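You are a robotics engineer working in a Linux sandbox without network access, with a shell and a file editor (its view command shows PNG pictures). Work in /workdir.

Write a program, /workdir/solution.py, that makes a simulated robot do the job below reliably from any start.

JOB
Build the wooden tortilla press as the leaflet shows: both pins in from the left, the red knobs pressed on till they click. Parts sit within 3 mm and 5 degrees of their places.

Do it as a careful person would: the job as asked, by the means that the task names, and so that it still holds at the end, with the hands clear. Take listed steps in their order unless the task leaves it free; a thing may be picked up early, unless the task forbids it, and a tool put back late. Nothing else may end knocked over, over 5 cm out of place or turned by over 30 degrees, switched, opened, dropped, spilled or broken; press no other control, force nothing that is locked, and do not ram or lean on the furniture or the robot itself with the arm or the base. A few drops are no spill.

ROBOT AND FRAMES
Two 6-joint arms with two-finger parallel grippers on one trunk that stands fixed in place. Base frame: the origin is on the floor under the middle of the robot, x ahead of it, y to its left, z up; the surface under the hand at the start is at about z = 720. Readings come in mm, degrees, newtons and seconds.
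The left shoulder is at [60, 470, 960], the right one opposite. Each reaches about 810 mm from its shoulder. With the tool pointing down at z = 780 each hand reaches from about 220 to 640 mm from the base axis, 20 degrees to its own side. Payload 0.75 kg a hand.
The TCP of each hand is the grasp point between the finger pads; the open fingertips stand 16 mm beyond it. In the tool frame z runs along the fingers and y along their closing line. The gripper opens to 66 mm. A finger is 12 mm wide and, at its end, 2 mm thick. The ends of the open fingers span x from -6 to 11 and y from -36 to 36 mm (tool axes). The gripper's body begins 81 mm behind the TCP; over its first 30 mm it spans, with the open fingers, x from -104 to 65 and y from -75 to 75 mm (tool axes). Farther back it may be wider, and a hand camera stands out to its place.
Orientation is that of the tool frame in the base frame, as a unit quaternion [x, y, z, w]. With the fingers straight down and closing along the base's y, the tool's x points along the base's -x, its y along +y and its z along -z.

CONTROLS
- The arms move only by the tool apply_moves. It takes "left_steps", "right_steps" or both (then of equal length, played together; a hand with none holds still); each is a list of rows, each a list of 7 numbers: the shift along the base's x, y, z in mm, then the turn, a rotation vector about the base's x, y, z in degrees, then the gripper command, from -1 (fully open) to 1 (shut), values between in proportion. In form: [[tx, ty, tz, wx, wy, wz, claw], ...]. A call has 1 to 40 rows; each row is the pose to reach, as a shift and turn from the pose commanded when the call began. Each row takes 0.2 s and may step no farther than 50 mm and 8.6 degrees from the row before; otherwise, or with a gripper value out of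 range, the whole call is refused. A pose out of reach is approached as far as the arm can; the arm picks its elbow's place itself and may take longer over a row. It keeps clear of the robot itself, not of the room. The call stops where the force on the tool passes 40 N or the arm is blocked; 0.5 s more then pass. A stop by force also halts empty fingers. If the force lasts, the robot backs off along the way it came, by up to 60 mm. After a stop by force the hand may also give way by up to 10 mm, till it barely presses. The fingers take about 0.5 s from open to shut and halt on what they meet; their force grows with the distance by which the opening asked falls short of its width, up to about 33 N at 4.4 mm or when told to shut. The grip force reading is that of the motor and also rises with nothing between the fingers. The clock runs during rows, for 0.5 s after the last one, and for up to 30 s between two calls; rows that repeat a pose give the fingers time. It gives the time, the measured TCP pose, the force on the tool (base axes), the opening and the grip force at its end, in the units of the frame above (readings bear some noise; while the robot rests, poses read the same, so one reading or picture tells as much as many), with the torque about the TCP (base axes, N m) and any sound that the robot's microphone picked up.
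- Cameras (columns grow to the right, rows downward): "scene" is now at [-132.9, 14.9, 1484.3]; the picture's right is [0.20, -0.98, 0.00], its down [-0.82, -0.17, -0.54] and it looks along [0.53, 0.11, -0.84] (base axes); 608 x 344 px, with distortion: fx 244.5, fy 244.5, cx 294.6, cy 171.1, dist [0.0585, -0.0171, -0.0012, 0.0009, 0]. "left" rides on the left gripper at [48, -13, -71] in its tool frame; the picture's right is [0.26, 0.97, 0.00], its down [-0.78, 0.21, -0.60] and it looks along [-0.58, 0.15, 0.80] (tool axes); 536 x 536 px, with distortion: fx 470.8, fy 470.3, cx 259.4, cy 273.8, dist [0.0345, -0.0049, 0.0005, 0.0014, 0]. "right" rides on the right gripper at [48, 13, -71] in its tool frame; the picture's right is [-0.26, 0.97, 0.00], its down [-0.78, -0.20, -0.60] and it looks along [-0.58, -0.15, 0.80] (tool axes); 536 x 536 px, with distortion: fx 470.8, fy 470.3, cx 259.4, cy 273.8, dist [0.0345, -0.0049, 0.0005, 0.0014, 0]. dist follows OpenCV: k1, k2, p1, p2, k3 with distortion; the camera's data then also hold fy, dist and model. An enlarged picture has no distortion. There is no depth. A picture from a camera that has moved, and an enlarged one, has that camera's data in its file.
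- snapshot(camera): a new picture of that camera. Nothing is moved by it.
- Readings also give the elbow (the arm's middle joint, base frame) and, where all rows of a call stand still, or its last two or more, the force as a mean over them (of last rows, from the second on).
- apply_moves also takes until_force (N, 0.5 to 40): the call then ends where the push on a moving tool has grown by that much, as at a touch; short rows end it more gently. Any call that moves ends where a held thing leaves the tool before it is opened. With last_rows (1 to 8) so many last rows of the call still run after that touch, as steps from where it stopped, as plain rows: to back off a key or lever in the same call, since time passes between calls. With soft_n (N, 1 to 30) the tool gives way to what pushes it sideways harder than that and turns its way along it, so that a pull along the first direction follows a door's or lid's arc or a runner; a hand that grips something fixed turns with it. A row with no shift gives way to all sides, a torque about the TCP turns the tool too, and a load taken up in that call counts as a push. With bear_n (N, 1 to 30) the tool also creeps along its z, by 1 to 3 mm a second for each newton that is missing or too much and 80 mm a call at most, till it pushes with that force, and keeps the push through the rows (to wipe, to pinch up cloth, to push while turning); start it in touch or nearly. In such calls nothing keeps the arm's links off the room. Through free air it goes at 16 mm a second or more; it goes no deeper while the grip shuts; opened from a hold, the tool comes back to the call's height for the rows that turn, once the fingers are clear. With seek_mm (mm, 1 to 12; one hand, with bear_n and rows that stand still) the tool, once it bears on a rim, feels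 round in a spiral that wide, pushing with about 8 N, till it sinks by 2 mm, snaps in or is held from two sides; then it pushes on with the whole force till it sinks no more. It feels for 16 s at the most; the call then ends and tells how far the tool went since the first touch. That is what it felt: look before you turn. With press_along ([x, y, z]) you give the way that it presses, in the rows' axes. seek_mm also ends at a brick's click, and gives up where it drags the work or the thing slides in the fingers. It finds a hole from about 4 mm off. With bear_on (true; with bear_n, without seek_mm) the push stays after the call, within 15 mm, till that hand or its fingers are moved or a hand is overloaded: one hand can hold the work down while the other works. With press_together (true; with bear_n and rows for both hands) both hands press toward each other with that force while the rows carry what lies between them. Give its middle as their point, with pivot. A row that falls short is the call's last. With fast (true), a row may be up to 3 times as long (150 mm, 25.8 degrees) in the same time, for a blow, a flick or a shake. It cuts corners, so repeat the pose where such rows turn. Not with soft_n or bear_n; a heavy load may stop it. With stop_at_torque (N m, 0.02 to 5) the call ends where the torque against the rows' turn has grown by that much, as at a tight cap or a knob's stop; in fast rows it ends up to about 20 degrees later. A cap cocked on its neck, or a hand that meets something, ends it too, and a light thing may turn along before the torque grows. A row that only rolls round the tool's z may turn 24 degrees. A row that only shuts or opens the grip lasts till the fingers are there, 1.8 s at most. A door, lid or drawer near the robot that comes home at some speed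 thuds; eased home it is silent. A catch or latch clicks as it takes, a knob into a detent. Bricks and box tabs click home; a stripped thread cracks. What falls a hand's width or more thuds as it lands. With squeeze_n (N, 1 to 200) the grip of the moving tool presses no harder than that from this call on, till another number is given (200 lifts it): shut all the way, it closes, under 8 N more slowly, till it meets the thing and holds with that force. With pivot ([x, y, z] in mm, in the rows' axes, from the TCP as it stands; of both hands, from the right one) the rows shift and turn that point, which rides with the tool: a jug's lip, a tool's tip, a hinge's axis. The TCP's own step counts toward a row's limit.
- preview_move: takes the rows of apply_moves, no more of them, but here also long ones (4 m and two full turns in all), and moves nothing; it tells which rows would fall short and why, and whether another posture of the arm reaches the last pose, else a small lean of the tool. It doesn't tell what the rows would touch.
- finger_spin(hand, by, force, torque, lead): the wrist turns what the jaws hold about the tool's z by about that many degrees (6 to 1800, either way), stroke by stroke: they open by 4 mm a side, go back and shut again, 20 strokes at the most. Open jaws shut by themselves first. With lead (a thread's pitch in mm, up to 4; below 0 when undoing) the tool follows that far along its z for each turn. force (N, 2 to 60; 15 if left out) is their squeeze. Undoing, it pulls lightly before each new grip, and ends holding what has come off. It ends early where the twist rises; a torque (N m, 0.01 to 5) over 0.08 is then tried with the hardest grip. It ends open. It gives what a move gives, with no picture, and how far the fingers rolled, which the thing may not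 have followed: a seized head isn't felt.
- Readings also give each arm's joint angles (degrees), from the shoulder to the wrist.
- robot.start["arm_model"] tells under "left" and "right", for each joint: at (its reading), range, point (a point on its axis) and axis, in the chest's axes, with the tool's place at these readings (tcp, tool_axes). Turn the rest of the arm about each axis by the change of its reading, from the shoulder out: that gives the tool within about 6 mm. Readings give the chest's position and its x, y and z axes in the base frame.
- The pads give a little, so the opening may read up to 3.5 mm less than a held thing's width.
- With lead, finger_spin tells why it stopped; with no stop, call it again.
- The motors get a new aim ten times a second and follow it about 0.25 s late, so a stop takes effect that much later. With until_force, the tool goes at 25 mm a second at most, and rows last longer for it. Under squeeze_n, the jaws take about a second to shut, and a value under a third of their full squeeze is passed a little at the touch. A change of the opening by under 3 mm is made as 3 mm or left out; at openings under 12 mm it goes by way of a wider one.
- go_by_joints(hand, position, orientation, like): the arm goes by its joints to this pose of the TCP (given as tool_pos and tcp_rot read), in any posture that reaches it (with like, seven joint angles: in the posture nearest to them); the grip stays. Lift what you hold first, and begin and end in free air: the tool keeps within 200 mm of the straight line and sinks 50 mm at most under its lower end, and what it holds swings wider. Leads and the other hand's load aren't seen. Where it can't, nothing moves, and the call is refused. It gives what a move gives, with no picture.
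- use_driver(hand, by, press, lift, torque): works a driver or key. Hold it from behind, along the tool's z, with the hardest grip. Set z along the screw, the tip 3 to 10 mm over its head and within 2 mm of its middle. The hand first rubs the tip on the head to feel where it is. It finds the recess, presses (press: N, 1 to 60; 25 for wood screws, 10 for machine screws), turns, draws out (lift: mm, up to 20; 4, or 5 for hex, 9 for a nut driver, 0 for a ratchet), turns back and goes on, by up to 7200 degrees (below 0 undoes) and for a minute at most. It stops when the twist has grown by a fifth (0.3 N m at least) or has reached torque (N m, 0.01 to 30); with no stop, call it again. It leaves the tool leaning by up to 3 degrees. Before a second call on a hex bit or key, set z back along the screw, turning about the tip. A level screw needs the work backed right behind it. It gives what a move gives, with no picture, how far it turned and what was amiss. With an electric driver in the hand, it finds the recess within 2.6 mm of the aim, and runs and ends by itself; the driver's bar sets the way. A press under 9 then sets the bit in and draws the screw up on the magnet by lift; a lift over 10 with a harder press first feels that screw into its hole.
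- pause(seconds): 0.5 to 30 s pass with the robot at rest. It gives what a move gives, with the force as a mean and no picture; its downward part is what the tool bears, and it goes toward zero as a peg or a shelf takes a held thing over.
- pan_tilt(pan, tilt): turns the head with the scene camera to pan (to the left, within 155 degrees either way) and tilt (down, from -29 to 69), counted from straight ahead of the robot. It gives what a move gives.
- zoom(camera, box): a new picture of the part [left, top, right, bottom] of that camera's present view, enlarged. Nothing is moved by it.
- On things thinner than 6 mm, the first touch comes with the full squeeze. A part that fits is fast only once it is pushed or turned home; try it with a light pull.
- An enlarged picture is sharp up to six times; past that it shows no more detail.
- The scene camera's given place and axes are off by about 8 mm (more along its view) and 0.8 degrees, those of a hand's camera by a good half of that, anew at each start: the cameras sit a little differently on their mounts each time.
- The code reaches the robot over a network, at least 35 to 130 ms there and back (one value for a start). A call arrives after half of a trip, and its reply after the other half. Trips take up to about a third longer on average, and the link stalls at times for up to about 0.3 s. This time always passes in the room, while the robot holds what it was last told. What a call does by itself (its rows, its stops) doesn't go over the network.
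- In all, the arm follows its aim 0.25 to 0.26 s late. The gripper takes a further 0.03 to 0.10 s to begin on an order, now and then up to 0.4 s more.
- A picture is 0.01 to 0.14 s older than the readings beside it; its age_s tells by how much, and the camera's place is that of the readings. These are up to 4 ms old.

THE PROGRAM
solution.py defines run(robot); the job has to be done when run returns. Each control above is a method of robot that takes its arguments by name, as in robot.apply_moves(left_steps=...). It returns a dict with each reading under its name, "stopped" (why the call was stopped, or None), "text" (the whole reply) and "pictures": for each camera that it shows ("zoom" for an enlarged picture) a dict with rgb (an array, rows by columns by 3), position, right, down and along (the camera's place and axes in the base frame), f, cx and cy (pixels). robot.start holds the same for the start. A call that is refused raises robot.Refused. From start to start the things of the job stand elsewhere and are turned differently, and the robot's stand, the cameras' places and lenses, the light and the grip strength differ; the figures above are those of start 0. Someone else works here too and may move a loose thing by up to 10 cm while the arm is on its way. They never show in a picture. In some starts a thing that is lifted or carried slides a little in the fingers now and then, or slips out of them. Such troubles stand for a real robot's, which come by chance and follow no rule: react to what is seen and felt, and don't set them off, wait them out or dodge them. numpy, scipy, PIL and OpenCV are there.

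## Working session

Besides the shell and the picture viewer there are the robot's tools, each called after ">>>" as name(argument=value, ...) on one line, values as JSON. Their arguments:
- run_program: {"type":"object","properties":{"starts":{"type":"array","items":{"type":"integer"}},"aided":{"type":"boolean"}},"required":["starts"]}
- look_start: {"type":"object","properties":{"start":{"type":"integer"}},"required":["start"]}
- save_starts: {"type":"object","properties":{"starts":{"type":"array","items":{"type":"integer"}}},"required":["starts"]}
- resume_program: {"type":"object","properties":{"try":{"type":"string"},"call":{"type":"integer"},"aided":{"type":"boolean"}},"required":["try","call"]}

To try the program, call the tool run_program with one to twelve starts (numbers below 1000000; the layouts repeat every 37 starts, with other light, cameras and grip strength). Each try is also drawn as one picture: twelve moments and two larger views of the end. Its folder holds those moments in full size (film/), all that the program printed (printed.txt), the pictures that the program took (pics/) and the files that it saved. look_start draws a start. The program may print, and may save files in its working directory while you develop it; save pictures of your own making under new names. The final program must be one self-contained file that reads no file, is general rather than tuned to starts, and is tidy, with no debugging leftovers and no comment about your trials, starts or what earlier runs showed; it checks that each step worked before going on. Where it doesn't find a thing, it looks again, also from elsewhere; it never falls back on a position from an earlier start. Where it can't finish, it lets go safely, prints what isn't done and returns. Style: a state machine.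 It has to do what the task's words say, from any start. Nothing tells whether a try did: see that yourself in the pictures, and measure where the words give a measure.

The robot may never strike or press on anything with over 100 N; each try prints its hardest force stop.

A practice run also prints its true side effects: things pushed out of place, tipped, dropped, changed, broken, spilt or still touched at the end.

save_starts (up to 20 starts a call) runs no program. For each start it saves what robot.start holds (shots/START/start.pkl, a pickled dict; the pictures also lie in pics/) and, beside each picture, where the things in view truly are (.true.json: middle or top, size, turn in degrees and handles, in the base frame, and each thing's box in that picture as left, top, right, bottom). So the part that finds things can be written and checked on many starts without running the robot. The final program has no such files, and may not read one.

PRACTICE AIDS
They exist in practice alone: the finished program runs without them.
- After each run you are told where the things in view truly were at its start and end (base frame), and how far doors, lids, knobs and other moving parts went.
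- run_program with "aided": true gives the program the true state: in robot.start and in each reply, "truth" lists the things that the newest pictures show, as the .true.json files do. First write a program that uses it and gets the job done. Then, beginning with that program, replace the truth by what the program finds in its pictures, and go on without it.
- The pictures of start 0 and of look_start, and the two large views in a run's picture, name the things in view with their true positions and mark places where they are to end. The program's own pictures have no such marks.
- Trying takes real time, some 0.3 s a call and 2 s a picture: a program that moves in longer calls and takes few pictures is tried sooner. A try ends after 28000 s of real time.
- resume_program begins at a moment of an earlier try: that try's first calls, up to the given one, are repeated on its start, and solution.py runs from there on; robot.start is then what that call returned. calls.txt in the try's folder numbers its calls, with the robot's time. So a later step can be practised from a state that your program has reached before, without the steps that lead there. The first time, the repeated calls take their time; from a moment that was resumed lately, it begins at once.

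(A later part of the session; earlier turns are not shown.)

```bash
cd /workdir; cat src/e_robot.py
```

```text
# ------------------------------------------------------------------------------------------------ clearance

MARGINS = {"knuckle": 3, "left": 7, "right": 7, "forearm": 10, "leaflet": 15, "shirt": 10, "platform": 2}


class Cluster:
    """Several posed shapes as one set of points and solids, for measuring clearances. Rough models get a margin."""

    def __init__(self, pieces):
        solids = [np.c_[normals @ T[:3, :3].T, -bounds - MARGINS.get(kind, 0) - normals @ T[:3, :3].T @ T[:3, 3]]
                  for kind, T in pieces for normals, bounds, *_ in SHAPES[kind].solids]
        planes = np.array([np.resize(solid, (max(map(len, solids)), 4)) for solid in solids], np.float32)
        self.normals, self.offsets = planes[..., :3].transpose(1, 0, 2), planes[..., 3].T[..., None]
        self.points = np.vstack([carry(T, SHAPES[kind].skin) for kind, T in pieces]).astype(np.float32)
        self.margins = np.concatenate([np.full(len(SHAPES[kind].skin), MARGINS.get(kind, 0), np.float32) for kind, _ in pieces])
        self.low, self.high = self.points.min(axis=0) - 45, self.points.max(axis=0) + 45

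    def distance(self, other, T):
        points = carry(T, other.points).astype(np.float32)
        close = np.all((points > self.low) & (points < self.high), axis=1)
        if not close.any():
            return 30.0
        points, margins = points[close], other.margins[close]
        middle, half = (points.max(axis=0) + points.min(axis=0)) / 2, np.ptp(points, axis=0) / 2
        near = (self.normals @ middle - np.abs(self.normals) @ half + self.offsets[..., 0]).max(axis=0) < 40
        gaps = (self.normals[:, near] @ points.T + self.offsets[:, near]).max(axis=0) - margins
        return float(gaps.min(initial=30.0))

    def clearance(self, other, T):
        """The gap, up to 30 mm, to another cluster that stands at the pose T."""
        return min(self.distance(other, T), other.distance(self, inv(T)))


# ------------------------------------------------------------------------------------------------ the robot

class Trouble(Exception):
    """A step has gone wrong in a way that a fresh look and another attempt may mend."""


WANDER = spread(0.8, 0.3)
PARK = {name: shifted(pointing(0, 0), (330, 470 * side, 990)) for name, side in SIDES.items()}


def reported_pose(reply, name):
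    T = pose(reply[name + "_tool_pos"])
    T[:3, :3] = Rotation.from_quat(reply[name + "_tcp_rot"]).as_matrix()
    return T


def jaw_poses(gap):
    return [pose(gap / 2 * Y), np.diag([1.0, -1, 1, 1]) @ pose(gap / 2 * Y)]


def hand_pieces(name, gap):
    return [(name, np.eye(4)), *((kind, T) for kind in ("finger", "knuckle") for T in jaw_poses(gap))]


@functools.cache
def empty_hand(name, gap):
    return Cluster(hand_pieces(name, gap))


class Arm:
    """One arm: where it truly is, and the commands that bring its soft, sticky joints to given angles."""

    # For each joint: by how much the command must usually lead it to move it down or up, and its N m for each degree.
    LEAD = np.array([[-0.17, 0.15], [-2.3, -0.2], [-0.65, 0.2], [-0.2, 0.15], [-0.35, 0.15], [-0.15, 0.15]])
    LEAD_RANGE = np.array([[1.0], [2.6], [1.9], [1.6], [1.6], [1.6]])
    STIFFNESS = np.array([3.25, 3.25, 3.4, 1.2, 1.2, 0.5])

    def __init__(self, name, belief, start):
        self.name, self.side, self.belief = name, SIDES[name], belief
        self.linkage = belief.add(Linkage(self.side), Linkage.SPREAD)
        self.tool = belief.add(Body(name, self.linkage), WANDER)
        mount = inv(reported_pose(start, name)) @ picture_pose(start["pictures"][name])
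        self.camera = belief.add(Body(None, self.tool, mount), spread(3.5, 0.35))
        self.sighted = False
        self.fingers = [belief.add(Body("finger", self.tool)) for _ in range(2)]
        for finger in self.fingers:
            belief.add(Body("knuckle", finger))
        self.forearm = belief.add(Body("forearm", self.tool))
        self.linkage.q = np.delete(start[name + "_joint angles"], 2)
        self.aim, self.opening, self.held, self.grasp = reported_pose(start, name), WIDE_OPEN, None, None
        self.lead, self.lead_doubt = self.LEAD.copy(), np.zeros((6, 2, 2))
        self.command, self.sense = self.q, np.zeros(6, int)
        self.unsettle(1.0)
        self.read(start)

    @property
    def q(self):
        return self.linkage.q

    @property
    def pose(self):
        return self.tool.pose

    def read(self, reply):
        """Takes in new readings. The part of the error that the joints do not explain changes as the hand travels."""
        angles, reported = np.delete(reply[self.name + "_joint angles"], 2), reported_pose(reply, self.name)
        rounded, weights = forward(self.side, angles), np.array([0.6, 0.6, 0.6, 0.7, 0.7, 0.7])
        miss = np.r_[reported[:3, 3] - rounded[:3, 3], turn_of(reported @ inv(rounded))] * weights
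        J = jacobian(self.side, angles, reported[:3, 3]) * weights[:, None]
        before, self.linkage.q = self.pose, angles + np.linalg.solve(J.T @ J + np.eye(6), J.T @ miss)
        distance, angle = apart(before, self.pose)
        if distance + angle > 0.5:
            self.belief.fade(self.tool, np.exp(-(distance + 3 * angle + 4) / 500), WANDER)
            self.unsettle((distance + 3 * angle) / 400)
        self.gap, self.force = reply[self.name + "_finger_gap"], np.array(reply[self.name + "_contact_force"])
        for finger, T in zip(self.fingers, jaw_poses(self.gap)):
            finger.local = T
        frames, _, tool = links(self.side, self.q)
        self.forearm.local = inv(tool) @ frames[3]

    def pose_at(self, q):
        return self.linkage.solve(q)[0] @ self.tool.local

    def joints_for(self, T, like=None, rounds=3):
        """The readings at which the tool truly has the pose T, or None."""
        error = inv(forward(self.side, self.q)) @ self.pose
        for turn in range(rounds):
            q = inverse(self.side, T @ inv(error), like)
            if q is None:
                return None
            if turn < rounds - 1:
                error = inv(forward(self.side, q)) @ self.pose_at(q)
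        return q if np.all((q > JOINT_LOW + 2) & (q < JOINT_HIGH - 2)) else None

    def strain(self, T):
        """How awkward a tool pose is: near full stretch, near a straight wrist or near a joint's limit."""
        q = self.joints_for(T, rounds=2) if T[2, 2] < 0 and wrist_reach(self.side, T) < 615 else None
        if q is None or q[2] < 31 or q[4] < 14:
            return np.inf
        margins = np.minimum(q - JOINT_LOW, JOINT_HIGH - q)
        if margins.min() < 4.5:
            return np.inf
        return np.sum(np.clip([(66 - q[2]) / 15, (40 - q[4]) / 15, *(25 - margins) / 12], 0, None) ** 2) + (q[3] / 120) ** 2 + (q[5] / 150) ** 2

    def hand(self):
        """The gripper with its load, in the tool's axes."""
        load = [(self.held.kind, self.held.local)] if self.held else []
        return Cluster(hand_pieces(self.name, max(self.gap, self.opening)) + load)

    def line(self, *poses, step=12.0):
        """Joint angles, one set a row, along straight lines through the poses."""
        path, here = [self.q], self.pose
        for T in poses:
            distance, angle = apart(here, T)
            count = int(max(distance / step, angle * 4 / step)) + 1
            for k in range(1, count + 1):
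                path.append(self.joints_for(blend(here, T, k / count), path[-1]))
                if path[-1] is None:
                    raise Trouble(f"the {self.name} arm cannot reach along its line")
            here = T
        return path[1:]

    def swing(self, start, goal, step=32.0):
        """Joint angles, one set a row, of an even swing that starts and ends gently."""
        probes = [forward(self.side, start + share * (goal - start)) for share in np.linspace(0, 1, 7)]
        pace = max(max(distance / step, angle * 5 / step) for distance, angle in map(apart, probes, probes[1:]))
        count = int(7.5 * pace) + 1
        shares = np.arange(1, count + 1) / count
        return [start + (share - np.sin(2 * np.pi * share) / (9 * np.pi)) * (goal - start) for share in shares]

    def correction(self, T, nose, slack):
        """A short path that brings `nose`, a point in the tool's axes, to its place at the pose T.

        The wrist's joints move in jerks, so they stay where they are unless they are off by more than `slack`.
        """
        goal = self.joints_for(T, self.q)
        if goal is None:
            raise Trouble(f"a pose is out of the {self.name} arm's reach")
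        goal[3:] = np.where(np.abs(goal - self.q)[3:] > slack, goal[3:], self.q[3:])
        for _ in range(2):
            point = carry(self.pose_at(goal), nose)
            J = jacobian(self.side, goal, point)[:3, :3]
            goal[:3] += np.linalg.solve(J, carry(T, nose) - point)
        goal[:3] = np.where(np.abs(goal - self.q)[:3] * length(J.T) > 0.3, goal[:3], self.q[:3])
        count = int(apart(self.pose, self.pose_at(goal))[0] / 4) + 1
        return [self.q + (goal - self.q) * (k + 1) / count for k in range(count)]

    def circling(self, nose, way, radius):
        """A path that takes the nose round its present place, across `way`, in a spiral that widens and narrows again."""
        steer = np.linalg.inv(jacobian(self.side, self.q, carry(self.pose, nose))[:3, :3])
        across = unit(np.cross(way, X if abs(way[0]) < 0.7 else Y))
        return [self.q + np.r_[steer @ carry(pose(turn=way * 36 * k), across) * radius * min(k / 14, 1, (30 - k) / 5), 0, 0, 0]
                for k in range(1, 31)]

    def commands(self, path, nose=FINGERTIP, force=0 * Z):
        """The commanded poses for a path along which the nose exerts a force.

        A joint that moves is led by its friction, after its slack is taken up.
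        """
        commands, last, self.sense = [], self.q, np.zeros(6, int)
        torques = force @ jacobian(self.side, self.q, carry(self.pose, nose))[:3] / DEGREE / 1000
        middle, half = self.lead.mean(axis=1) + torques / self.STIFFNESS, (self.lead[:, 1] - self.lead[:, 0]) / 2
        for q in path:
            self.sense = np.where(np.abs(q - last) > 0.005, np.sign(q - last), self.sense).astype(int)
            if not commands:
                commands.append(last + middle + 0.8 * self.sense * half)
            commands.append(q + middle + self.sense * half)
            last = q
        self.command = commands[-1]
        return [forward(self.side, np.clip(q, JOINT_LOW, JOINT_HIGH)) for q in commands]

    def unsettle(self, share):
        """The joints' leads change with the posture and the load."""
        self.lead_doubt += np.array([0.06, 0.6, 0.4, 0.08, 0.15, 0.05])[:, None, None] ** 2 * min(share, 1) * [[1, 0.5], [0.5, 1]]

    def learn(self):
        """After a move in free air, each joint that moved has stopped where its lead just fails to move it on."""
        for joint in np.flatnonzero(self.sense):
            way, doubt = int(self.sense[joint] > 0), self.lead_doubt[joint]
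            gain = doubt[way] / (doubt[way, way] + (0.08, 0.12, 0.14, 0.25, 0.25, 0.25)[joint] ** 2)
            surprise, most = self.command[joint] - self.q[joint] - self.lead[joint, way], (0.5, 1.5, 1.0, 1.2, 1.2, 1.2)[joint]
            self.lead[joint] += gain * np.clip(surprise, -most, most)
            self.lead[joint].sort()
            doubt -= np.outer(gain, doubt[way])
        self.lead = np.clip(self.lead, self.LEAD - self.LEAD_RANGE, self.LEAD + self.LEAD_RANGE)
        self.unsettle(0.01)

    def rows(self, poses):
        claw = float(np.clip(1 - 2 * self.opening / WIDE_OPEN, -1, 1))
        rows = [[*map(float, T[:3, 3] - self.aim[:3, 3]), *map(float, turn_of(T @ inv(self.aim))), claw] for T in poses]
        self.aim = poses[-1]
        return rows


class Rig:
    """The robot with its belief about the room: moving, looking, and keeping the two in step."""

    def __init__(self, robot):
        self.robot, self.belief = robot, Belief()
        self.room = Body()
        self.eye = self.belief.add(Body(None, self.room), spread(8, 0.6))
        self.belief.add(Body("platform", self.room))
        self.arms = [Arm(name, self.belief, robot.start) for name in SIDES]
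        self.left, self.right = self.arms
        self.lenses = {name: {key: picture[key] for key in ("f", "cx", "cy", "dist")} | {"size": picture["rgb"].shape[1::-1]}
                       for name, picture in robot.start["pictures"].items()}
        self.heard = ""

    def call(self, name, **arguments):
        reply = getattr(self.robot, name)(**arguments)
        if "left_tool_pos" in reply:
            for arm in self.arms:
                arm.read(reply)
        self.heard += reply["text"]
        return reply

    def anchor(self):
        """Makes the commanded poses known ones, which hold the arms where they are."""
        for arm in self.arms:
            q = np.clip(arm.q + arm.lead.mean(axis=1), JOINT_LOW, JOINT_HIGH)
            arm.aim, arm.sense = forward(arm.side, q), np.zeros(6, int)
            try:
                self.call("go_by_joints", hand=arm.name, position=arm.aim[:3, 3].tolist(), like=np.insert(q, 2, 0).tolist(),
                          orientation=Rotation.from_matrix(arm.aim[:3, :3]).as_quat().tolist())
            except self.robot.Refused:
                arm.aim = forward(arm.side, arm.q)  # A call that was stopped leaves the command about there.

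    def send(self, plans):
        """Plays commanded poses, a list for each arm, in rows that keep to the limits. False if they were cut short."""
        count = max(map(len, plans.values()))
        rows, last = {arm: [] for arm in plans}, {arm: arm.aim for arm in plans}
        for k in range(count):
            goal = {arm: poses[min(k, len(poses) - 1)] for arm, poses in plans.items()}
            parts = 1 + int(max(max(distance / 48, angle / 8.3) for distance, angle in (apart(last[arm], goal[arm]) for arm in plans)))
            for arm in plans:
                rows[arm] += [blend(last[arm], goal[arm], (part + 1) / parts) for part in range(parts)]
            last = goal
        for first in range(0, max(map(len, rows.values())), 40):
            reply = self.call("apply_moves", **{arm.name + "_steps": arm.rows(rows[arm][first:first + 40]) for arm in plans})
            if reply["stopped"] or "out of reach" in reply["text"]:
                self.anchor()
                return False
        return True

    def move(self, paths, pushes=None):
        """Moves arms along their paths of joint angles. `pushes` gives nose and force for those that are in touch."""
        pushes = pushes or {}
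        done = self.send({arm: (poses := arm.commands(path, *pushes.get(arm, ()))) + poses[-1:] for arm, path in paths.items()})
        for arm in paths:
            if done and arm not in pushes:
                arm.learn()
        return done

    def grip(self, arm, opening):
        """Opens or shuts the jaws while the arm holds still."""
        arm.opening = opening
        self.move({arm: [arm.q] * 2})

    def follow(self, arm, *poses, step=12.0):
        """Moves the tool through free air along straight lines."""
        if not self.move({arm: arm.line(*poses, step=step)}):
            raise Trouble(f"the {arm.name} hand met something")

    def settle(self, arm, T, nose=FINGERTIP, tolerance=1.0, way=0 * Z, free=True):
        """Brings a point of the tool to its place at the pose T; errors along `way` count less. If not free, it may be in touch."""
        if apart(arm.pose, T)[0] > 12:
            self.follow(arm, T)
        for turn in range(9 if free else 3):
            miss, slack = carry(T, nose) - carry(arm.pose, nose), (0.3 + 0.3 * tolerance) * (1 + turn / 3)
            path = arm.correction(T, nose, slack)
            if length(miss - 0.7 * (miss @ way) * way) < tolerance * (1 + turn / 8) and np.all(path[-1][3:] == arm.q[3:]):
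                break
            if not self.move({arm: path}, None if free else {arm: ()}):
                raise Trouble(f"the {arm.name} hand met something")

    def press(self, goals, first, most, tolerance=0.8):
        """Brings noses to their places against resistance; `goals` gives each arm's pose, nose and way.

        The force added rises from `first` to `most` newtons as needed. Gives the distance that is still lacking.
        """
        forces, behind = dict.fromkeys(goals, first), goals
        while True:
            done = self.move({arm: arm.correction(T, nose, 1.5) for arm, (T, nose, _) in behind.items()},
                             {arm: (nose, forces[arm] * way) for arm, (_, nose, way) in behind.items()})
            lacking = {arm: (carry(T, nose) - carry(arm.pose, nose)) @ way for arm, (T, nose, way) in goals.items()}
            behind = {arm: goal for arm, goal in goals.items() if lacking[arm] > tolerance}
            if not done or not behind or any(forces[arm] >= most for arm in behind):
                return max(lacking.values())
            for arm in behind:
                forces[arm] = min(most, forces[arm] + np.clip(0.8 * lacking[arm], 1, 4) / len(goals))

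    def other(self, arm):
        return self.right if arm is self.left else self.left

    def clutter(self, without, more=(), but=None):
        """The solids, less one and less all that ride on the bodies `without`, and further pairs of kind and pose."""
        return Cluster([*((body.kind, body.pose) for body in self.belief.solids([but]) if not any(map(body.rides_on, without))), *more])

    def route(self, arm, goal):
        """A path to the joint angles `goal` that stays clear of everything, over higher ground if need be."""
        hand, clutter, ends, best = arm.hand(), self.clutter([arm.tool]), (arm.q, goal), (-np.inf, None)
        poses = [arm.pose_at(q) for q in ends]
        room = [clutter.clearance(hand, T) for T in poses]
        for lifts in ((0, 0), (40, 0), (0, 40), (40, 40), (90, 40), (40, 90), (90, 90), (160, 160), (240, 240)):
            stops = [ends[0], *(self.raised(arm, q, T, lift) for q, T, lift in zip(ends, poses, lifts) if lift), ends[1]]
            path = [q for a, b in zip(stops, stops[1:]) for q in arm.swing(a, b)]
            spare = np.inf
            for a, b in zip([arm.q] + path, path):
                for T in (arm.pose_at((a + b) / 2), arm.pose_at(b)):
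                    need = min(20, *(gap + 0.15 * apart(T, end)[0] - 1 for gap, end in zip(room, poses)))
                    spare = min(spare, clutter.clearance(hand, T) - need)
                if spare < min(best[0], 0):
                    break
            if spare >= 0:
                return path
            best = max(best, (spare, path), key=lambda option: option[0])
        if best[0] < -15:
            raise Trouble(f"the {arm.name} hand has no clear way")
        return best[1]

    @staticmethod
    def raised(arm, q, T, lift):
        """The joint angles for a pose higher up, drawn toward the shoulder as far as the reach demands."""
        inward = unit((shoulder(arm.side) - T[:3, 3]) * (1, 1, 0))
        for back in range(0, 200, 10):
            above = shifted(T, lift * Z + back * inward)
            if wrist_reach(arm.side, above) < 590 and (joints := arm.joints_for(above, q, 2)) is not None:
                return joints
        return q

    def travel(self, arm, T):
        """Takes the tool to a pose by a clear route."""
        goal = arm.joints_for(T)
        if goal is None:
            raise Trouble(f"a pose is out of the {arm.name} arm's reach")
        if not self.move({arm: self.route(arm, goal)}):
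            raise Trouble(f"the {arm.name} hand met something on its way")

    def park(self, *arms):
        """Takes hands to their places at the sides. One that is hemmed in tries again when the other has gone."""
        for turn, arm in enumerate([*arms, *arms[:-1]]):
            try:
                if apart(arm.pose, PARK[arm.name])[0] > 40:
                    self.travel(arm, PARK[arm.name])
            except Trouble:
                if turn >= len(arms) - 1:
                    raise

    def turn_head(self, pan, tilt):
        self.call("pan_tilt", pan=pan, tilt=tilt)
        picture = self.call("zoom", camera="scene", box=[0, 0, *self.lenses["scene"]["size"]])["pictures"]["zoom"]
        self.belief.put(self.eye, self.room, picture_pose(picture), spread(8, 0.6))

    def shoot(self, arm=None, at=None, width=np.inf):
        """A view of an arm's camera, or of the head's, enlarged till it is about `width` mm high round a point."""
        name, camera = (arm.name, arm.camera) if arm else ("scene", self.eye)
        lens = self.lenses[name]
        size = np.array(lens["size"], float)
        box, middle = size, size / 2
        if at is not None:
            local = carry(inv(camera.pose), at)
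            box = size * np.clip(width * lens["f"] / local[2] / size[1], 1 / 6, 1)
            slope = local[:2] / local[2]
            middle = slope * (1 + lens["dist"][0] * slope @ slope) * lens["f"] + (lens["cx"], lens["cy"])
            middle = np.clip(middle, box / 2, size - box / 2)
        reply = self.call("zoom", camera=name, box=np.r_[middle - box / 2, middle + box / 2].round(1).tolist())
        view = View(reply["pictures"]["zoom"], camera)
        view.pose = camera.pose
        return view

    def look(self, views, bodies):
        """Updates the belief with the views, and gives the share of its edges that each body showed, with all that ride on it.

        Bodies that are not where they should be are left out of the update; those out of sight are not listed.
        """
        saved, shares = self.belief.save(), {}
        bodies = [body for body in bodies if body.known]
        for _ in range(3):
            found = self.belief.fit(views, bodies) if bodies else {}
            for body in bodies:
                counts = np.array([result for (_, other), result in found.items() if other.rides_on(body)]).reshape(-1, 2)
                if counts[:, 0].sum() >= 15:
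                    shares[body] = float(np.average(counts[:, 1], weights=counts[:, 0]))
            missing = [body for body in bodies if shares.get(body, 1) < 0.25]
            if not missing:
                break
            bodies = [body for body in bodies if body not in missing]
            self.belief.restore(saved)
        return shares

    def fit_camera_mount(self, arm, view):
        """Finds how the camera sits on the hand, from the open fingers in its view."""
        saved = self.belief.save()
        for step in (1.5, 0.7, 0.3):
            search, shifts = Search(self.belief, [view], self.belief.bodies, step), step * grid((-9,) * 3, (9,) * 3, 1)
            merit = sum(search.rate("finger", finger.pose, shifts)[0] for finger in arm.fingers) - (length(shifts) / 40) ** 2
            arm.camera.local = shifted(arm.camera.local, -shifts[merit.argmax()] @ arm.pose[:3, :3])
            view.pose = arm.camera.pose
        found = self.belief.fit([view], arm.fingers, [0])
        if len(found) == 2 and min(share for _, share in found.values()) > 0.6:
            return True
        self.belief.restore(saved)
        view.pose = arm.camera.pose
        return False

    def vantage(self, arm, at, sight, distance, keep_off=()):
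        """A free and easy tool pose from which the camera has a point in the clear part of its view, about along `sight`.

        `keep_off` lists further pairs of kind and pose to stay clear of.
        """
        axis, options = unit(np.array([0, -0.15, 1])), []
        for heading, lean, roll in itertools.product(range(0, 360, 30), (10, 25, 40), range(0, 360, 30)):
            rotation = pointing(heading, lean, roll)
            camera = rotation @ arm.camera.local
            miss = np.arccos(np.clip(camera[:3, :3] @ axis @ unit(np.array(sight, float)), -1, 1)) / DEGREE
            if miss < 40:
                T = shifted(rotation, at - carry(camera, axis * distance))
                options.append((arm.strain(T) + (miss / 12) ** 2 + apart(T, arm.pose)[1] / 90, T))
        hand, clutter = arm.hand(), self.clutter([arm.tool], keep_off)
        for cost, T in sorted(options, key=lambda option: option[0]):
            if cost < np.inf and clutter.clearance(hand, T) > 22:
                return T
        return None
```

```bash
cd /workdir; cat src/f_bench.py src/g_grasps.py
```

```text
# ------------------------------------------------------------------------------------------------ the things on the table

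def turns_about(axis, count):
    return [pose(turn=axis * 360 * k / count) for k in range(count)]


# The rotations that leave a part looking the same, and the directions in a part that can point up when it rests.
SYMMETRIES = {"block": turns_about(Z, 2), "post": turns_about(Z, 2), "lid": [pose()], "lever": turns_about(X, 2), "base": [pose()],
              "bar": [A @ B for A in turns_about(Z, 2) for B in turns_about(X, 2)], "pin": turns_about(Y, 24), "knob": turns_about(Y, 24)}
UPWARD = {"block": [Z, X, Y, -Z], "post": [Z, X, Y, -Z], "lid": [Z], "lever": [Z, Y], "bar": [Z, Y], "base": [Z],
          "pin": [unit(Z + Y / 14), -Y], "knob": [Z, Y, -Y]}


def resting_poses(kind, up, step):
    """A part at rest on z = 0 with its middle over the origin, in all headings that look different."""
    shape, axis = SHAPES[kind], np.cross(up, Z)
    T = pose(turn=(unit(axis) if axis.any() else X) * np.arccos(up[2]) / DEGREE)
    T[:3, 3] = -np.r_[carry(T, shape.middle)[:2], carry(T, shape.skin)[:, 2].min()]
    period = 360 / sum(np.allclose(carry(S, up), up) for S in SYMMETRIES[kind])
    return [pose(turn=heading * Z) @ T for heading in np.linspace(0, period, int(np.ceil(period / step)), endpoint=False)]


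def mismatch(kind, A, B):
    """The distance between the middles of a part at two poses, and the least angle between them."""
    middle = SHAPES[kind].middle
    angles = [np.arccos(np.clip((np.trace((inv(A) @ B @ S)[:3, :3]) - 1) / 2, -1, 1)) for S in SYMMETRIES[kind]]
    if kind in ("pin", "knob"):
        angles = [np.arccos(np.clip(A[:3, 1] @ B[:3, 1], -1, 1))]
    return length(carry(A, middle) - carry(B, middle)), min(angles) / DEGREE


def distinct(kind, poses, distance, angle, most=7):
    """The first few of the poses that differ from each other by a distance or by an angle."""
    kept = []
    for T in poses:
        if all(np.any(np.greater(mismatch(kind, T, other), (distance, angle))) for other in kept):
            kept.append(T)
        if len(kept) == most:
            break
    return kept


def resting_base(along, tipping=(-145, -112)):
    """The pose of the base, in the board's axes, when its middle is drawn out to `along`.

    It rides on the near brackets with its far edge on the board, and tips on the way till its near edge is on the table.
    """
    if along > -1.2:
        return pose((along, 0, BASE_THICKNESS))
    tilts = -(BRACKET_HEIGHT + BOARD_THICKNESS) / max(-11 - along, 100), BRACKET_HEIGHT / max(241 + along, 100)
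    tilt = np.interp(along, tipping, tilts)
    return pose((along, 0, BRACKET_HEIGHT - (along + 126) * tilt), tilt / DEGREE * Y) @ pose(BASE_THICKNESS * Z)


TRACK = (-185, -150, -112, -90, -70, -55, -46, -39, -32, -25, -18, -11, -5, -1.5, -0.5, 0.5)  # the base's stops on its way back
ASKEW = np.array([-15.0, 4.0])  # how far its near and its far end are aside as it comes up to the far brackets


class Bench:
    """The board, the base and the loose parts, and the search for them."""

    def __init__(self, rig):
        self.belief = belief = rig.belief
        self.rig, self.room = rig, rig.room
        self.board = belief.add(Body("board", rig.room, pose((560, 0, TABLE_Z + BOARD_THICKNESS))), spread((45, 45, 3), (0.2, 0.2, 2)))
        self.base = belief.add(Body("base", self.board, pose(BASE_THICKNESS * Z)), spread((0.8, 0.8, 0.1), (0.05, 0.05, 0.4)))
        for kind in ("leaflet", "shirt"):
            belief.add(Body(kind, self.board))
        self.parts = [belief.add(Body(kind, self.board, pose(place)), spread(1, 1))
                      for kind, places in STOCK.items() for place in places or [(0, 400, 0)]]
        for part in self.parts:
            part.known = False

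    @property
    def things(self):
        return [body for body in (self.board, self.base, *self.parts) if body.known]

    @property
    def base_ends(self):
        """The middles of the base's near and far lower edge, in the board's axes."""
        return carry(self.base.local, [(-120, 0, -BASE_THICKNESS), (120, 0, -BASE_THICKNESS)])

    @property
    def along(self):
        return self.base_ends[:, 0].mean()

    @property
    def base_is_home(self):
        return self.along > -2.5 and self.base_ends[:, 2].max() < 2.5

    def base_corners(self):
        """The side to which the base is turned, and how far its leading and its trailing far corner are between the brackets."""
        corners = carry(self.base.local, [(120, 85, -BASE_THICKNESS), (120, -85, -BASE_THICKNESS)])[:, 0] - BRACKET_END
        return 1 if corners[1] > corners[0] else -1, corners.max(), corners.min()

    def course(self):
        """The next stage of the base's way home: how far along the board, and where its near and far end are to be sideways.

        The far brackets leave a millimetre of play. So the base comes up askew and one corner goes in with room to spare.
        Then it swings straight, its far end bearing on that corner's bracket, while the other corner goes in.
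        """
        (side, leading, trailing), ends = self.base_corners(), self.base_ends[:, 1]
        if leading > 1.5 and trailing < 3:
            near, far = side * ends
            swing = min(far - near, 7.5)
            return self.along + 3.5, side * (max(far - swing, -1.5) - np.array([far - near - swing, 0]))
        stop = next(stop for stop in TRACK if stop >= min(self.along + 2.5, 0))
        most = 0.45 * max(stop - self.along, 1)
        return stop, ends + (side * ASKEW * (trailing < 3) - ends).clip(-most, most)

    def hitch(self, slack):
        """The end of the base (0 near, 1 far) that has to go sideways before the base can slide on, and to where; or None."""
        side, leading, trailing = self.base_corners()
        near, far = side * self.base_ends[:, 1]
        if trailing >= 3:
            return (0, 0.0) if abs(near) > slack + np.interp(self.along, (-25, -5, -1.5, 0), (14, 2.2, 1.3, 0.3)) else None
        if leading > 1.5:
            return (1, -1.5 * side) if trailing > -2.5 and far > 2 + slack else None
        if leading > -6 and abs(far - ASKEW[1]) > 3.8 + slack / 2:
            return 1, ASKEW[1] * side
        return (0, ASKEW[0] * side) if leading > -6 and far - near < 10 - slack else None

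    def fit(self, views):
        """Fits all that is known, and the fingers that stand apart, to the views. Gives the share of each body's edges found."""
        return self.rig.look(views, self.things + [finger for arm in self.rig.arms if arm.gap > 15 for finger in arm.fingers])

    def floors(self, spots):
        """The points over these spots on which a thing could rest: the level ones, and those on the press, with its tilt."""
        origins, depth = np.c_[spots, np.full(len(spots), TABLE_Z + 200)], np.full(len(spots), 205.0)
        tilted = np.zeros(len(spots), bool)
        for body in self.things:
            if body.root is self.room:
                back = inv(body.pose)
                reach = SHAPES[body.kind].cast(carry(back, origins), -back[:3, 2])
                tilted, depth = np.where(reach < depth, body.rides_on(self.base), tilted), np.minimum(depth, reach)
        points = origins - np.outer(depth, Z)
        return (points[~tilted], pose()), (points[tilted], pose(turn=turn_of(self.base.pose)))

    def guesses(self, kind, search, centre, radius):
        """Poses in which a part could rest near a point, the most likely first."""
        step, found = 1.6 * search.coarse, []
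        inner = list(PATCHES[kind].values())[0].mean(axis=0)
        for (spots, tilt), up in itertools.product(self.floors(grid(centre[:2] - radius, centre[:2] + radius, step)), UPWARD[kind]):
            poses = [tilt @ T for T in resting_poses(kind, up, step / SHAPES[kind].size / DEGREE) if len(spots)]
            for T in poses:
                if T is poses[0] or length(inner - SHAPES[kind].middle) > 12:
                    shifts = spots[search.tinted(kind, spots + carry(T, inner))]
                if len(shifts):
                    merit = search.rate(kind, T, shifts)[0]
                    found += [(merit[i], shifted(T, shifts[i])) for i in np.argsort(-merit)[:4]]
        return [T for merit, T in sorted(found, key=lambda guess: -guess[0]) if merit > 0.05]

    def overlaps(self, body, T):
        shape = SHAPES[body.kind]
        core = carry(T, (shape.skin + shape.middle) / 2)
        return any(SHAPES[other.kind].gap(carry(inv(other.pose), core)) < 0 for other in self.things if other not in (self.board, body))

    def merit(self, body, views, shares, sight=0.1):
        """How well the views bear out a body's pose, for each view's worth of it that they show, counting at least `sight`."""
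        merit, seen = Search(self.belief, views, [body], 1.2).weigh(body, shares.get(body, 0))
        return merit / max(seen, sight)

    def choose(self, body, views, guesses, parent, least):
        """Tries guesses (pose, deviations, their frame) and keeps the best one whose merit for each view is at least `least`."""
        belief, judge = self.belief, Search(self.belief, views, [body], 1.2)
        saved, best = belief.save(), (0.0, None)
        for T, deviations, frame in guesses:
            belief.put(body, parent, T, deviations, frame)
            counts = np.array(list(belief.fit(views, [body]).values())).reshape(-1, 2)
            merit, seen = judge.weigh(body, counts[:, 0] @ counts[:, 1] / max(counts[:, 0].sum(), 1))
            if merit > max(best[0], least * seen) and seen > 0.3 and not self.overlaps(body, body.pose):
                best = (merit, belief.save())
            belief.restore(saved)
        belief.restore(best[1] or saved)
        for view in views:
            view.pose = view.camera.pose
        return best[1] is not None

    def find_again(self, part, views):
        """Searches the views for a part that is not quite where it was."""
        before, part.known = part.pose, False
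        return (self.choose(part, views, [(before, spread(3, 3), pose(part.middle))], part.parent, 0.55)
                or self.find_in_stock(part, views) or self.find(part, views, part.middle, 125))

    def find_in_stock(self, part, views):
        places = [self.board.pose @ pose(place) for place in STOCK[part.kind]]
        guesses = [(T, spread((0.8, 0.8, 0.3), (0.6, 0.6, 1.5)), T) for T in places if not self.overlaps(part, T)]
        return self.choose(part, views, guesses, self.board, 0.38)

    def find(self, part, views, centre, radius):
        """Searches the views for a part that is not known at present, and tells whether it was found."""
        shape, least = SHAPES[part.kind], 0.68 if part.kind in ("block", "post", "bar", "lid") else 0.58
        coarse, tilt = max(3.0, shape.size / 14), 4 if part.kind == "bar" else 1.5
        poses = self.guesses(part.kind, Search(self.belief, views, (), coarse), centre, radius)
        poses = distinct(part.kind, (T for T in poses if not self.overlaps(part, T)), 3 * coarse, 25)
        flat, leaning = spread((coarse, coarse, 0.6 * tilt), (tilt, tilt, 6)), spread((2 * coarse, 2 * coarse, 8), (12, 12, 9))
        return any(self.choose(part, views, [(T, deviations, pose(carry(T, shape.middle))) for T in poses[:count]], self.board, least)
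                   for deviations, count in ((flat, 7), (leaning, 3)))

    def base_guesses(self, views):
        """Poses for the base along the whole track on which it is drawn out, the most likely first."""
        search = Search(self.belief, views, [body for body in self.things if body.rides_on(self.base)], 5.0)
        asides, guesses = grid((0, -36, 0), (0, 36, 0), 6), []
        track = [*(resting_base(along, (-110, -109)) for along in range(-240, -110, 6)),
                 *(resting_base(along, (-146, -145)) for along in range(-144, 1, 6))]
        for rest, yaw in itertools.product(track, range(-12, 13, 3)):
            T = self.board.pose @ rest @ pose(turn=yaw * Z)
            merit = search.rate("base", T, asides)[0]
            guesses.append((merit.max(), shifted(T, asides[merit.argmax()])))
        return [T for _, T in sorted(guesses, key=lambda guess: -guess[0])]

    def fit_base(self, views, guesses, least):
        """Fits the base from guesses (pose, deviations). Gives the shares of the best fit if it shows enough of its edges."""
        saved, best = self.belief.save(), (least, None, None)
        for T, deviations in guesses:
            self.belief.put(self.base, self.board, T, deviations)
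            shares = self.fit(views)
            if shares.get(self.base, 0) > best[0]:
                best = (shares[self.base] + 0.03, shares, self.belief.save())
            self.belief.restore(saved)
        self.belief.restore(best[2] or saved)
        return best[1]

    def find_base(self, views):
        """Searches the views for the base, first near where it was. Gives the shares of the fit."""
        near = [(self.base.pose, scale * spread((1, 1.3, 0.3), (0.4, 0.3, 0.5))) for scale in (0.5, 3, 8)]
        shares = (self.fit_base(views, near, 0.6)
                  or self.fit_base(views, [(T, spread((4, 4, 2), (1, 2.5, 2))) for T in self.base_guesses(views)[:4]], 0.72))
        if not shares:
            raise Trouble("the base is not to be seen")
        return shares

    def find_in_hand(self, arm, views, shares):
        """Searches the views for a better pose of a part that may have slid or swung in the fingers. Tells whether it is seen."""
        part, pads, found = arm.held, arm.pose @ pose(FINGERTIP - 6 * Z), []
        search, slides = Search(self.belief, views, [part], 2.5), grid((-32, 0, -20), (32, 0, 32), 4) @ pads[:3, :3].T
        for swing in range(-90, 91, 6):
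            T = pads @ pose(turn=swing * Y) @ inv(pads) @ part.pose
            merit = search.rate(part.kind, T, slides)[0]
            found += [(merit[i], shifted(T, slides[i])) for i in np.argsort(-merit)[:3]]
        pinched = [T for _, T in sorted(found, key=lambda guess: -guess[0]) if SHAPES[part.kind].gap((inv(T) @ pads)[None, :3, 3]) < 8]
        guesses = [(T, spread((2.5, 0.4, 2.5), (0.8, 3.5, 0.8)), pads) for T in [part.pose, *distinct(part.kind, pinched, 7, 10)[:3]]]
        present = self.merit(part, views, shares)
        return self.choose(part, views, guesses, arm.tool, max(0.3, present + 0.08)) or present > 0.3 or shares.get(part, 0) > 0.5


# ------------------------------------------------------------------------------------------------ planning grasps

# Where a part can be pinched: the closing axis, the width, the point between the pads, and how poor a hold that is.
GRIPS = {"block": [(X, 32, (0, 0, 28), 0), (Y, 22, (0, 0, 28), 0.5), (Z, 58, (0, 0, 15), 3)],
         "post": [(X, 32, (0, 0, 52), 0), (Y, 30, (0, 0, 48), 0.3)],
         "lid": [(Y, 40, (-11, 0, 29), 0)],
         "bar": [(Y, 32, (0, 0, 0), 0), (Y, 32, (22, 0, 0), 1.5), (Z, 14, (0, 0, 0), 1)],
         "lever": [(Y, 24, (0, 0, 0), 0), (Z, 24, (0, 0, 0), 1)],
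         "pin": [(X, 22, (0, 8, 0), 0), (X, 10, (0, -25, 0), 2)],
         "knob": [(X, 22, (0, -10, 0), 0), (Y, 19, (0, -9.5, 0), 2)]}
# A loose part may be met a little askew, so that the jaws turn it as they shut: the tool's turn, and its cost.
SKEWS = [(0 * Z, 0), *((sign * turn, cost) for turn, cost in ((15 * Z, 2.5), (30 * Z, 6), (10 * X, 4)) for sign in (1, -1))]
LIFTS = [40 * Z, 18 * Z]


class Grasp:
    """The tool's pose in a part's axes, the width between the pads, and how poor a hold it is."""

    def __init__(self, T, width, cost=0.0, family=None):
        self.pose, self.width, self.cost, self.family = T, width, cost, family


@functools.cache
def grasps(kind):
    found, seen = [], set()
    for (across, width, point, cost), sign, angle in itertools.product(GRIPS[kind], (1, -1), range(0, 360, 15)):
        T, along = pose(point), carry(pose(turn=angle * across), np.roll(across, 1))
        T[:3, :3] = np.c_[np.cross(sign * across, along), sign * across, along]
        family = min(tuple((S @ T).round(2).ravel()) for S in SYMMETRIES[kind])
        if family not in seen:
            seen.add(family)
            found += [Grasp(T @ pose(depth * Z - FINGERTIP), width, cost + (11 - depth) / 5, family) for depth in (11, 8, 5.5, 3.5, 1.5)]
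    return found


def standoff(kind, T):
    """How far the tool, at the pose T in a part's axes, has to draw back for the fingers to be well clear of the part."""
    points = carry(inv(T), SHAPES[kind].skin)
    return max(35.0, FINGERTIP[2] + 12 - points[np.abs(points[:, 0] - FINGERTIP[0]) < 20, 2].min(initial=0))


class Stance(NamedTuple):
    """An arm at a part: the part's pose, the tool's pose, and how wide the jaws can open there."""
    cost: float
    arm: Arm
    grasp: Grasp
    part: np.ndarray
    tool: np.ndarray
    opening: float

    @property
    def price(self):
        return self.cost + self.grasp.cost


class Planner:
    """Finds grasps that suit a part both where it lies and where it has to go."""

    def __init__(self, rig, bench, part):
        self.bench, self.part, self.kind = bench, part, part.kind
        self.clutter = rig.clutter([part, *(arm.tool for arm in rig.arms)])
        self.itself = Cluster([(part.kind, np.eye(4))])

    @staticmethod
    def effort(arm, T, offsets):
        lean = np.arccos(np.clip(-T[2, 2], -1, 1)) / DEGREE
        if lean > 72 or (strain := arm.strain(T)) == np.inf:
            return np.inf
        return (strain + arm.strain(shifted(T, offsets[0]))) / 2 + (lean / 50) ** 2

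    def stance(self, arm, grasp, T, offsets, skews=SKEWS[:1], least=1.8):
        """The best way to have the part at the pose T, or at one that looks the same, and to carry it by the offsets."""
        options, best = [], None
        for S, (turn, penalty) in itertools.product(SYMMETRIES[self.kind], skews):
            askew = grasp.pose @ pose(10 * Z, turn) @ pose(-10 * Z)
            options.append((penalty + self.effort(arm, T @ S @ askew, offsets), T @ S, askew))
        for cost, part, askew in sorted(options, key=lambda option: option[0])[:8]:
            tool, back = part @ askew, standoff(self.kind, askew)
            if cost >= (best.cost if best else np.inf) or arm.strain(tool @ pose(-back * Z)) == np.inf:
                continue
            for play in (14, 8) if np.allclose(askew, grasp.pose) else (30, 20):
                opening = min(grasp.width + play, WIDE_OPEN)
                opened, shut = empty_hand(arm.name, opening), empty_hand(arm.name, grasp.width)
                checks = [(self.clutter, opened, tool), (self.itself, opened, askew),
                          *((self.clutter, opened, tool @ pose(-share * back * Z)) for share in (0.4, 1)),
                          *((self.clutter, shut, shifted(tool, offset)) for offset in (0 * Z, *offsets))]
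                room = 30.0
                for cluster, hand, where in checks:
                    room = min(room, cluster.clearance(hand, where)) if room >= least else room
                total = cost + 0.6 * max(6 - room, 0) + 2 * max(2 - room, 0)
                if room >= least and total < (best.cost if best else np.inf):
                    best = Stance(total, arm, grasp, part, tool, opening)
        return best

    def stances(self, arms, T, offsets, skews=SKEWS[:1], least=1.8):
        found = (self.stance(arm, grasp, T, offsets, skews, least) for arm in arms for grasp in grasps(self.kind))
        return {(stance.arm, stance.grasp): stance for stance in found if stance}

    @staticmethod
    def blindness(stance, nose, way):
        """How badly the hand's camera sees the part's nose go in."""
        camera = stance.tool @ stance.arm.camera.local
        sight = unit(carry(stance.part, nose) - camera[:3, 3])
        return 2 * max(abs(sight @ way) - 0.6, 0) + 4 * (sight @ camera[:3, 2] < 0.87)

    def direct(self, picks, places, nose, way):
        """The cost and the stance at the pick of the best grasp that serves at both ends."""
        options = [(pick.price + places[key].cost + self.blindness(places[key], nose, way), pick)
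                   for key, pick in picks.items() if key in places]
        return min(options, key=lambda option: option[0], default=(np.inf, None))

    def rests(self):
        """Poses in which the part could wait for another grasp, where it came from or on the table, and how poor each is."""
        board, rolls = self.bench.board, self.kind in ("pin", "knob")
        for T in (board.pose @ pose(place) for place in STOCK[self.kind] if self.kind not in ("block", "post")):
            if not self.bench.overlaps(self.part, T):
                yield T, 0.0
        for (x, y), up in itertools.product(((350, 190), (350, -190), (340, 330), (340, -330)), UPWARD[self.kind]):
            for T in resting_poses(self.kind, up, 30):
                penalty = carry(T, SHAPES[self.kind].middle)[2] / 20 + (4 if rolls and up[2] else 0)
                T = shifted(T, (x, y + board.at[1], board.at[2] - BOARD_THICKNESS))
                if self.clutter.clearance(self.itself, shifted(T, 12 * Z)) > 10:
                    yield T, penalty

    def staged(self, picks, places):
        """The best way by a rest on the table: its cost, the stance at the pick and the stance at the rest."""
        def families(stances):
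            found = {}
            for stance in sorted(stances, key=lambda stance: stance.price):
                found.setdefault((stance.arm, stance.grasp.family), []).append(stance)
            return list(found.values())[:24]

        def legs(groups, T):
            variants = [T @ S for S in SYMMETRIES[self.kind][::max(1, len(SYMMETRIES[self.kind]) // 8)]]
            efforts = [min(self.effort(group[0].arm, V @ group[0].grasp.pose, LIFTS) for V in variants) for group in groups]
            return sorted(((group[0].price + effort, group) for group, effort in zip(groups, efforts)), key=lambda leg: leg[0])

        def checked(options, T):
            for stance in (stance for cost, group in options[:8] if cost < np.inf for stance in group):
                if rest := self.stance(stance.arm, stance.grasp, T, LIFTS):
                    return stance.price + rest.cost, stance, rest
            return np.inf, None, None

        picks, places, best = families(picks), families(places), (np.inf, None, None)
        options = []
        for T, penalty in self.rests():
            if picks and (first := legs(picks, T))[0][0] < np.inf:
                second = legs(places, T)
                options.append((penalty + first[0][0] + (second[0][0] if places else 0), penalty, T, first, second))
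        for least, penalty, T, first, second in sorted(options, key=lambda option: option[0]):
            if least >= best[0]:
                break
            cost, pick, rest = checked(first, T)
            cost += penalty + (checked(second, T)[0] if places else 0)
            best = min(best, (cost, pick, rest), key=lambda option: option[0])
        return best


def touching(rig, arm, body, point, way, ahead=0 * X, keep_off=()):
    """A tool pose in which the shut fingers touch a body near a point, ready to push along `way` and to go on by `ahead`."""
    hand, target = empty_hand(arm.name, 0), Cluster([(body.kind, body.pose)])
    tools, options, best = [arm.tool for arm in rig.arms], [], (np.inf, None)
    clutter, fixed = rig.clutter(tools, keep_off, body), rig.clutter([*tools, body])
    for heading, lean, roll in itertools.product(range(0, 360, 15), (10, 14, 18, 24, 32, 45, 58), range(0, 360, 15)):
        rotation = pointing(heading, lean, roll)
        T = shifted(rotation, point - carry(rotation, FINGERTIP))
        if (square := rotation[:3, 2] @ way) > -0.13 and (strain := arm.strain(T)) < np.inf:
            options.append(((strain + arm.strain(shifted(T, ahead))) / 2 + 4 * (1 - square), T))
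    for cost, T in sorted(options, key=lambda option: option[0]):
        if cost >= best[0]:
            break
        back = 0.0
        while back < 15 and (gap := target.clearance(hand, shifted(T, -back * way))) < -0.2:
            back -= gap
        T = shifted(T, -back * way)
        room = min([clutter.clearance(hand, T), *(fixed.clearance(hand, shifted(T, ahead * k / 5)) for k in range(1, 6) if ahead.any())])
        if back < 15 and room > 0.5 and clutter.clearance(hand, shifted(T, -6 * way)) > -1:
            best = min(best, (cost + back / 4 + 0.6 * max(8 - room, 0), T), key=lambda option: option[0])
    if best[1] is None:
        raise Trouble(f"the {arm.name} fingers cannot get at the {body.kind}")
    return best[1]
```

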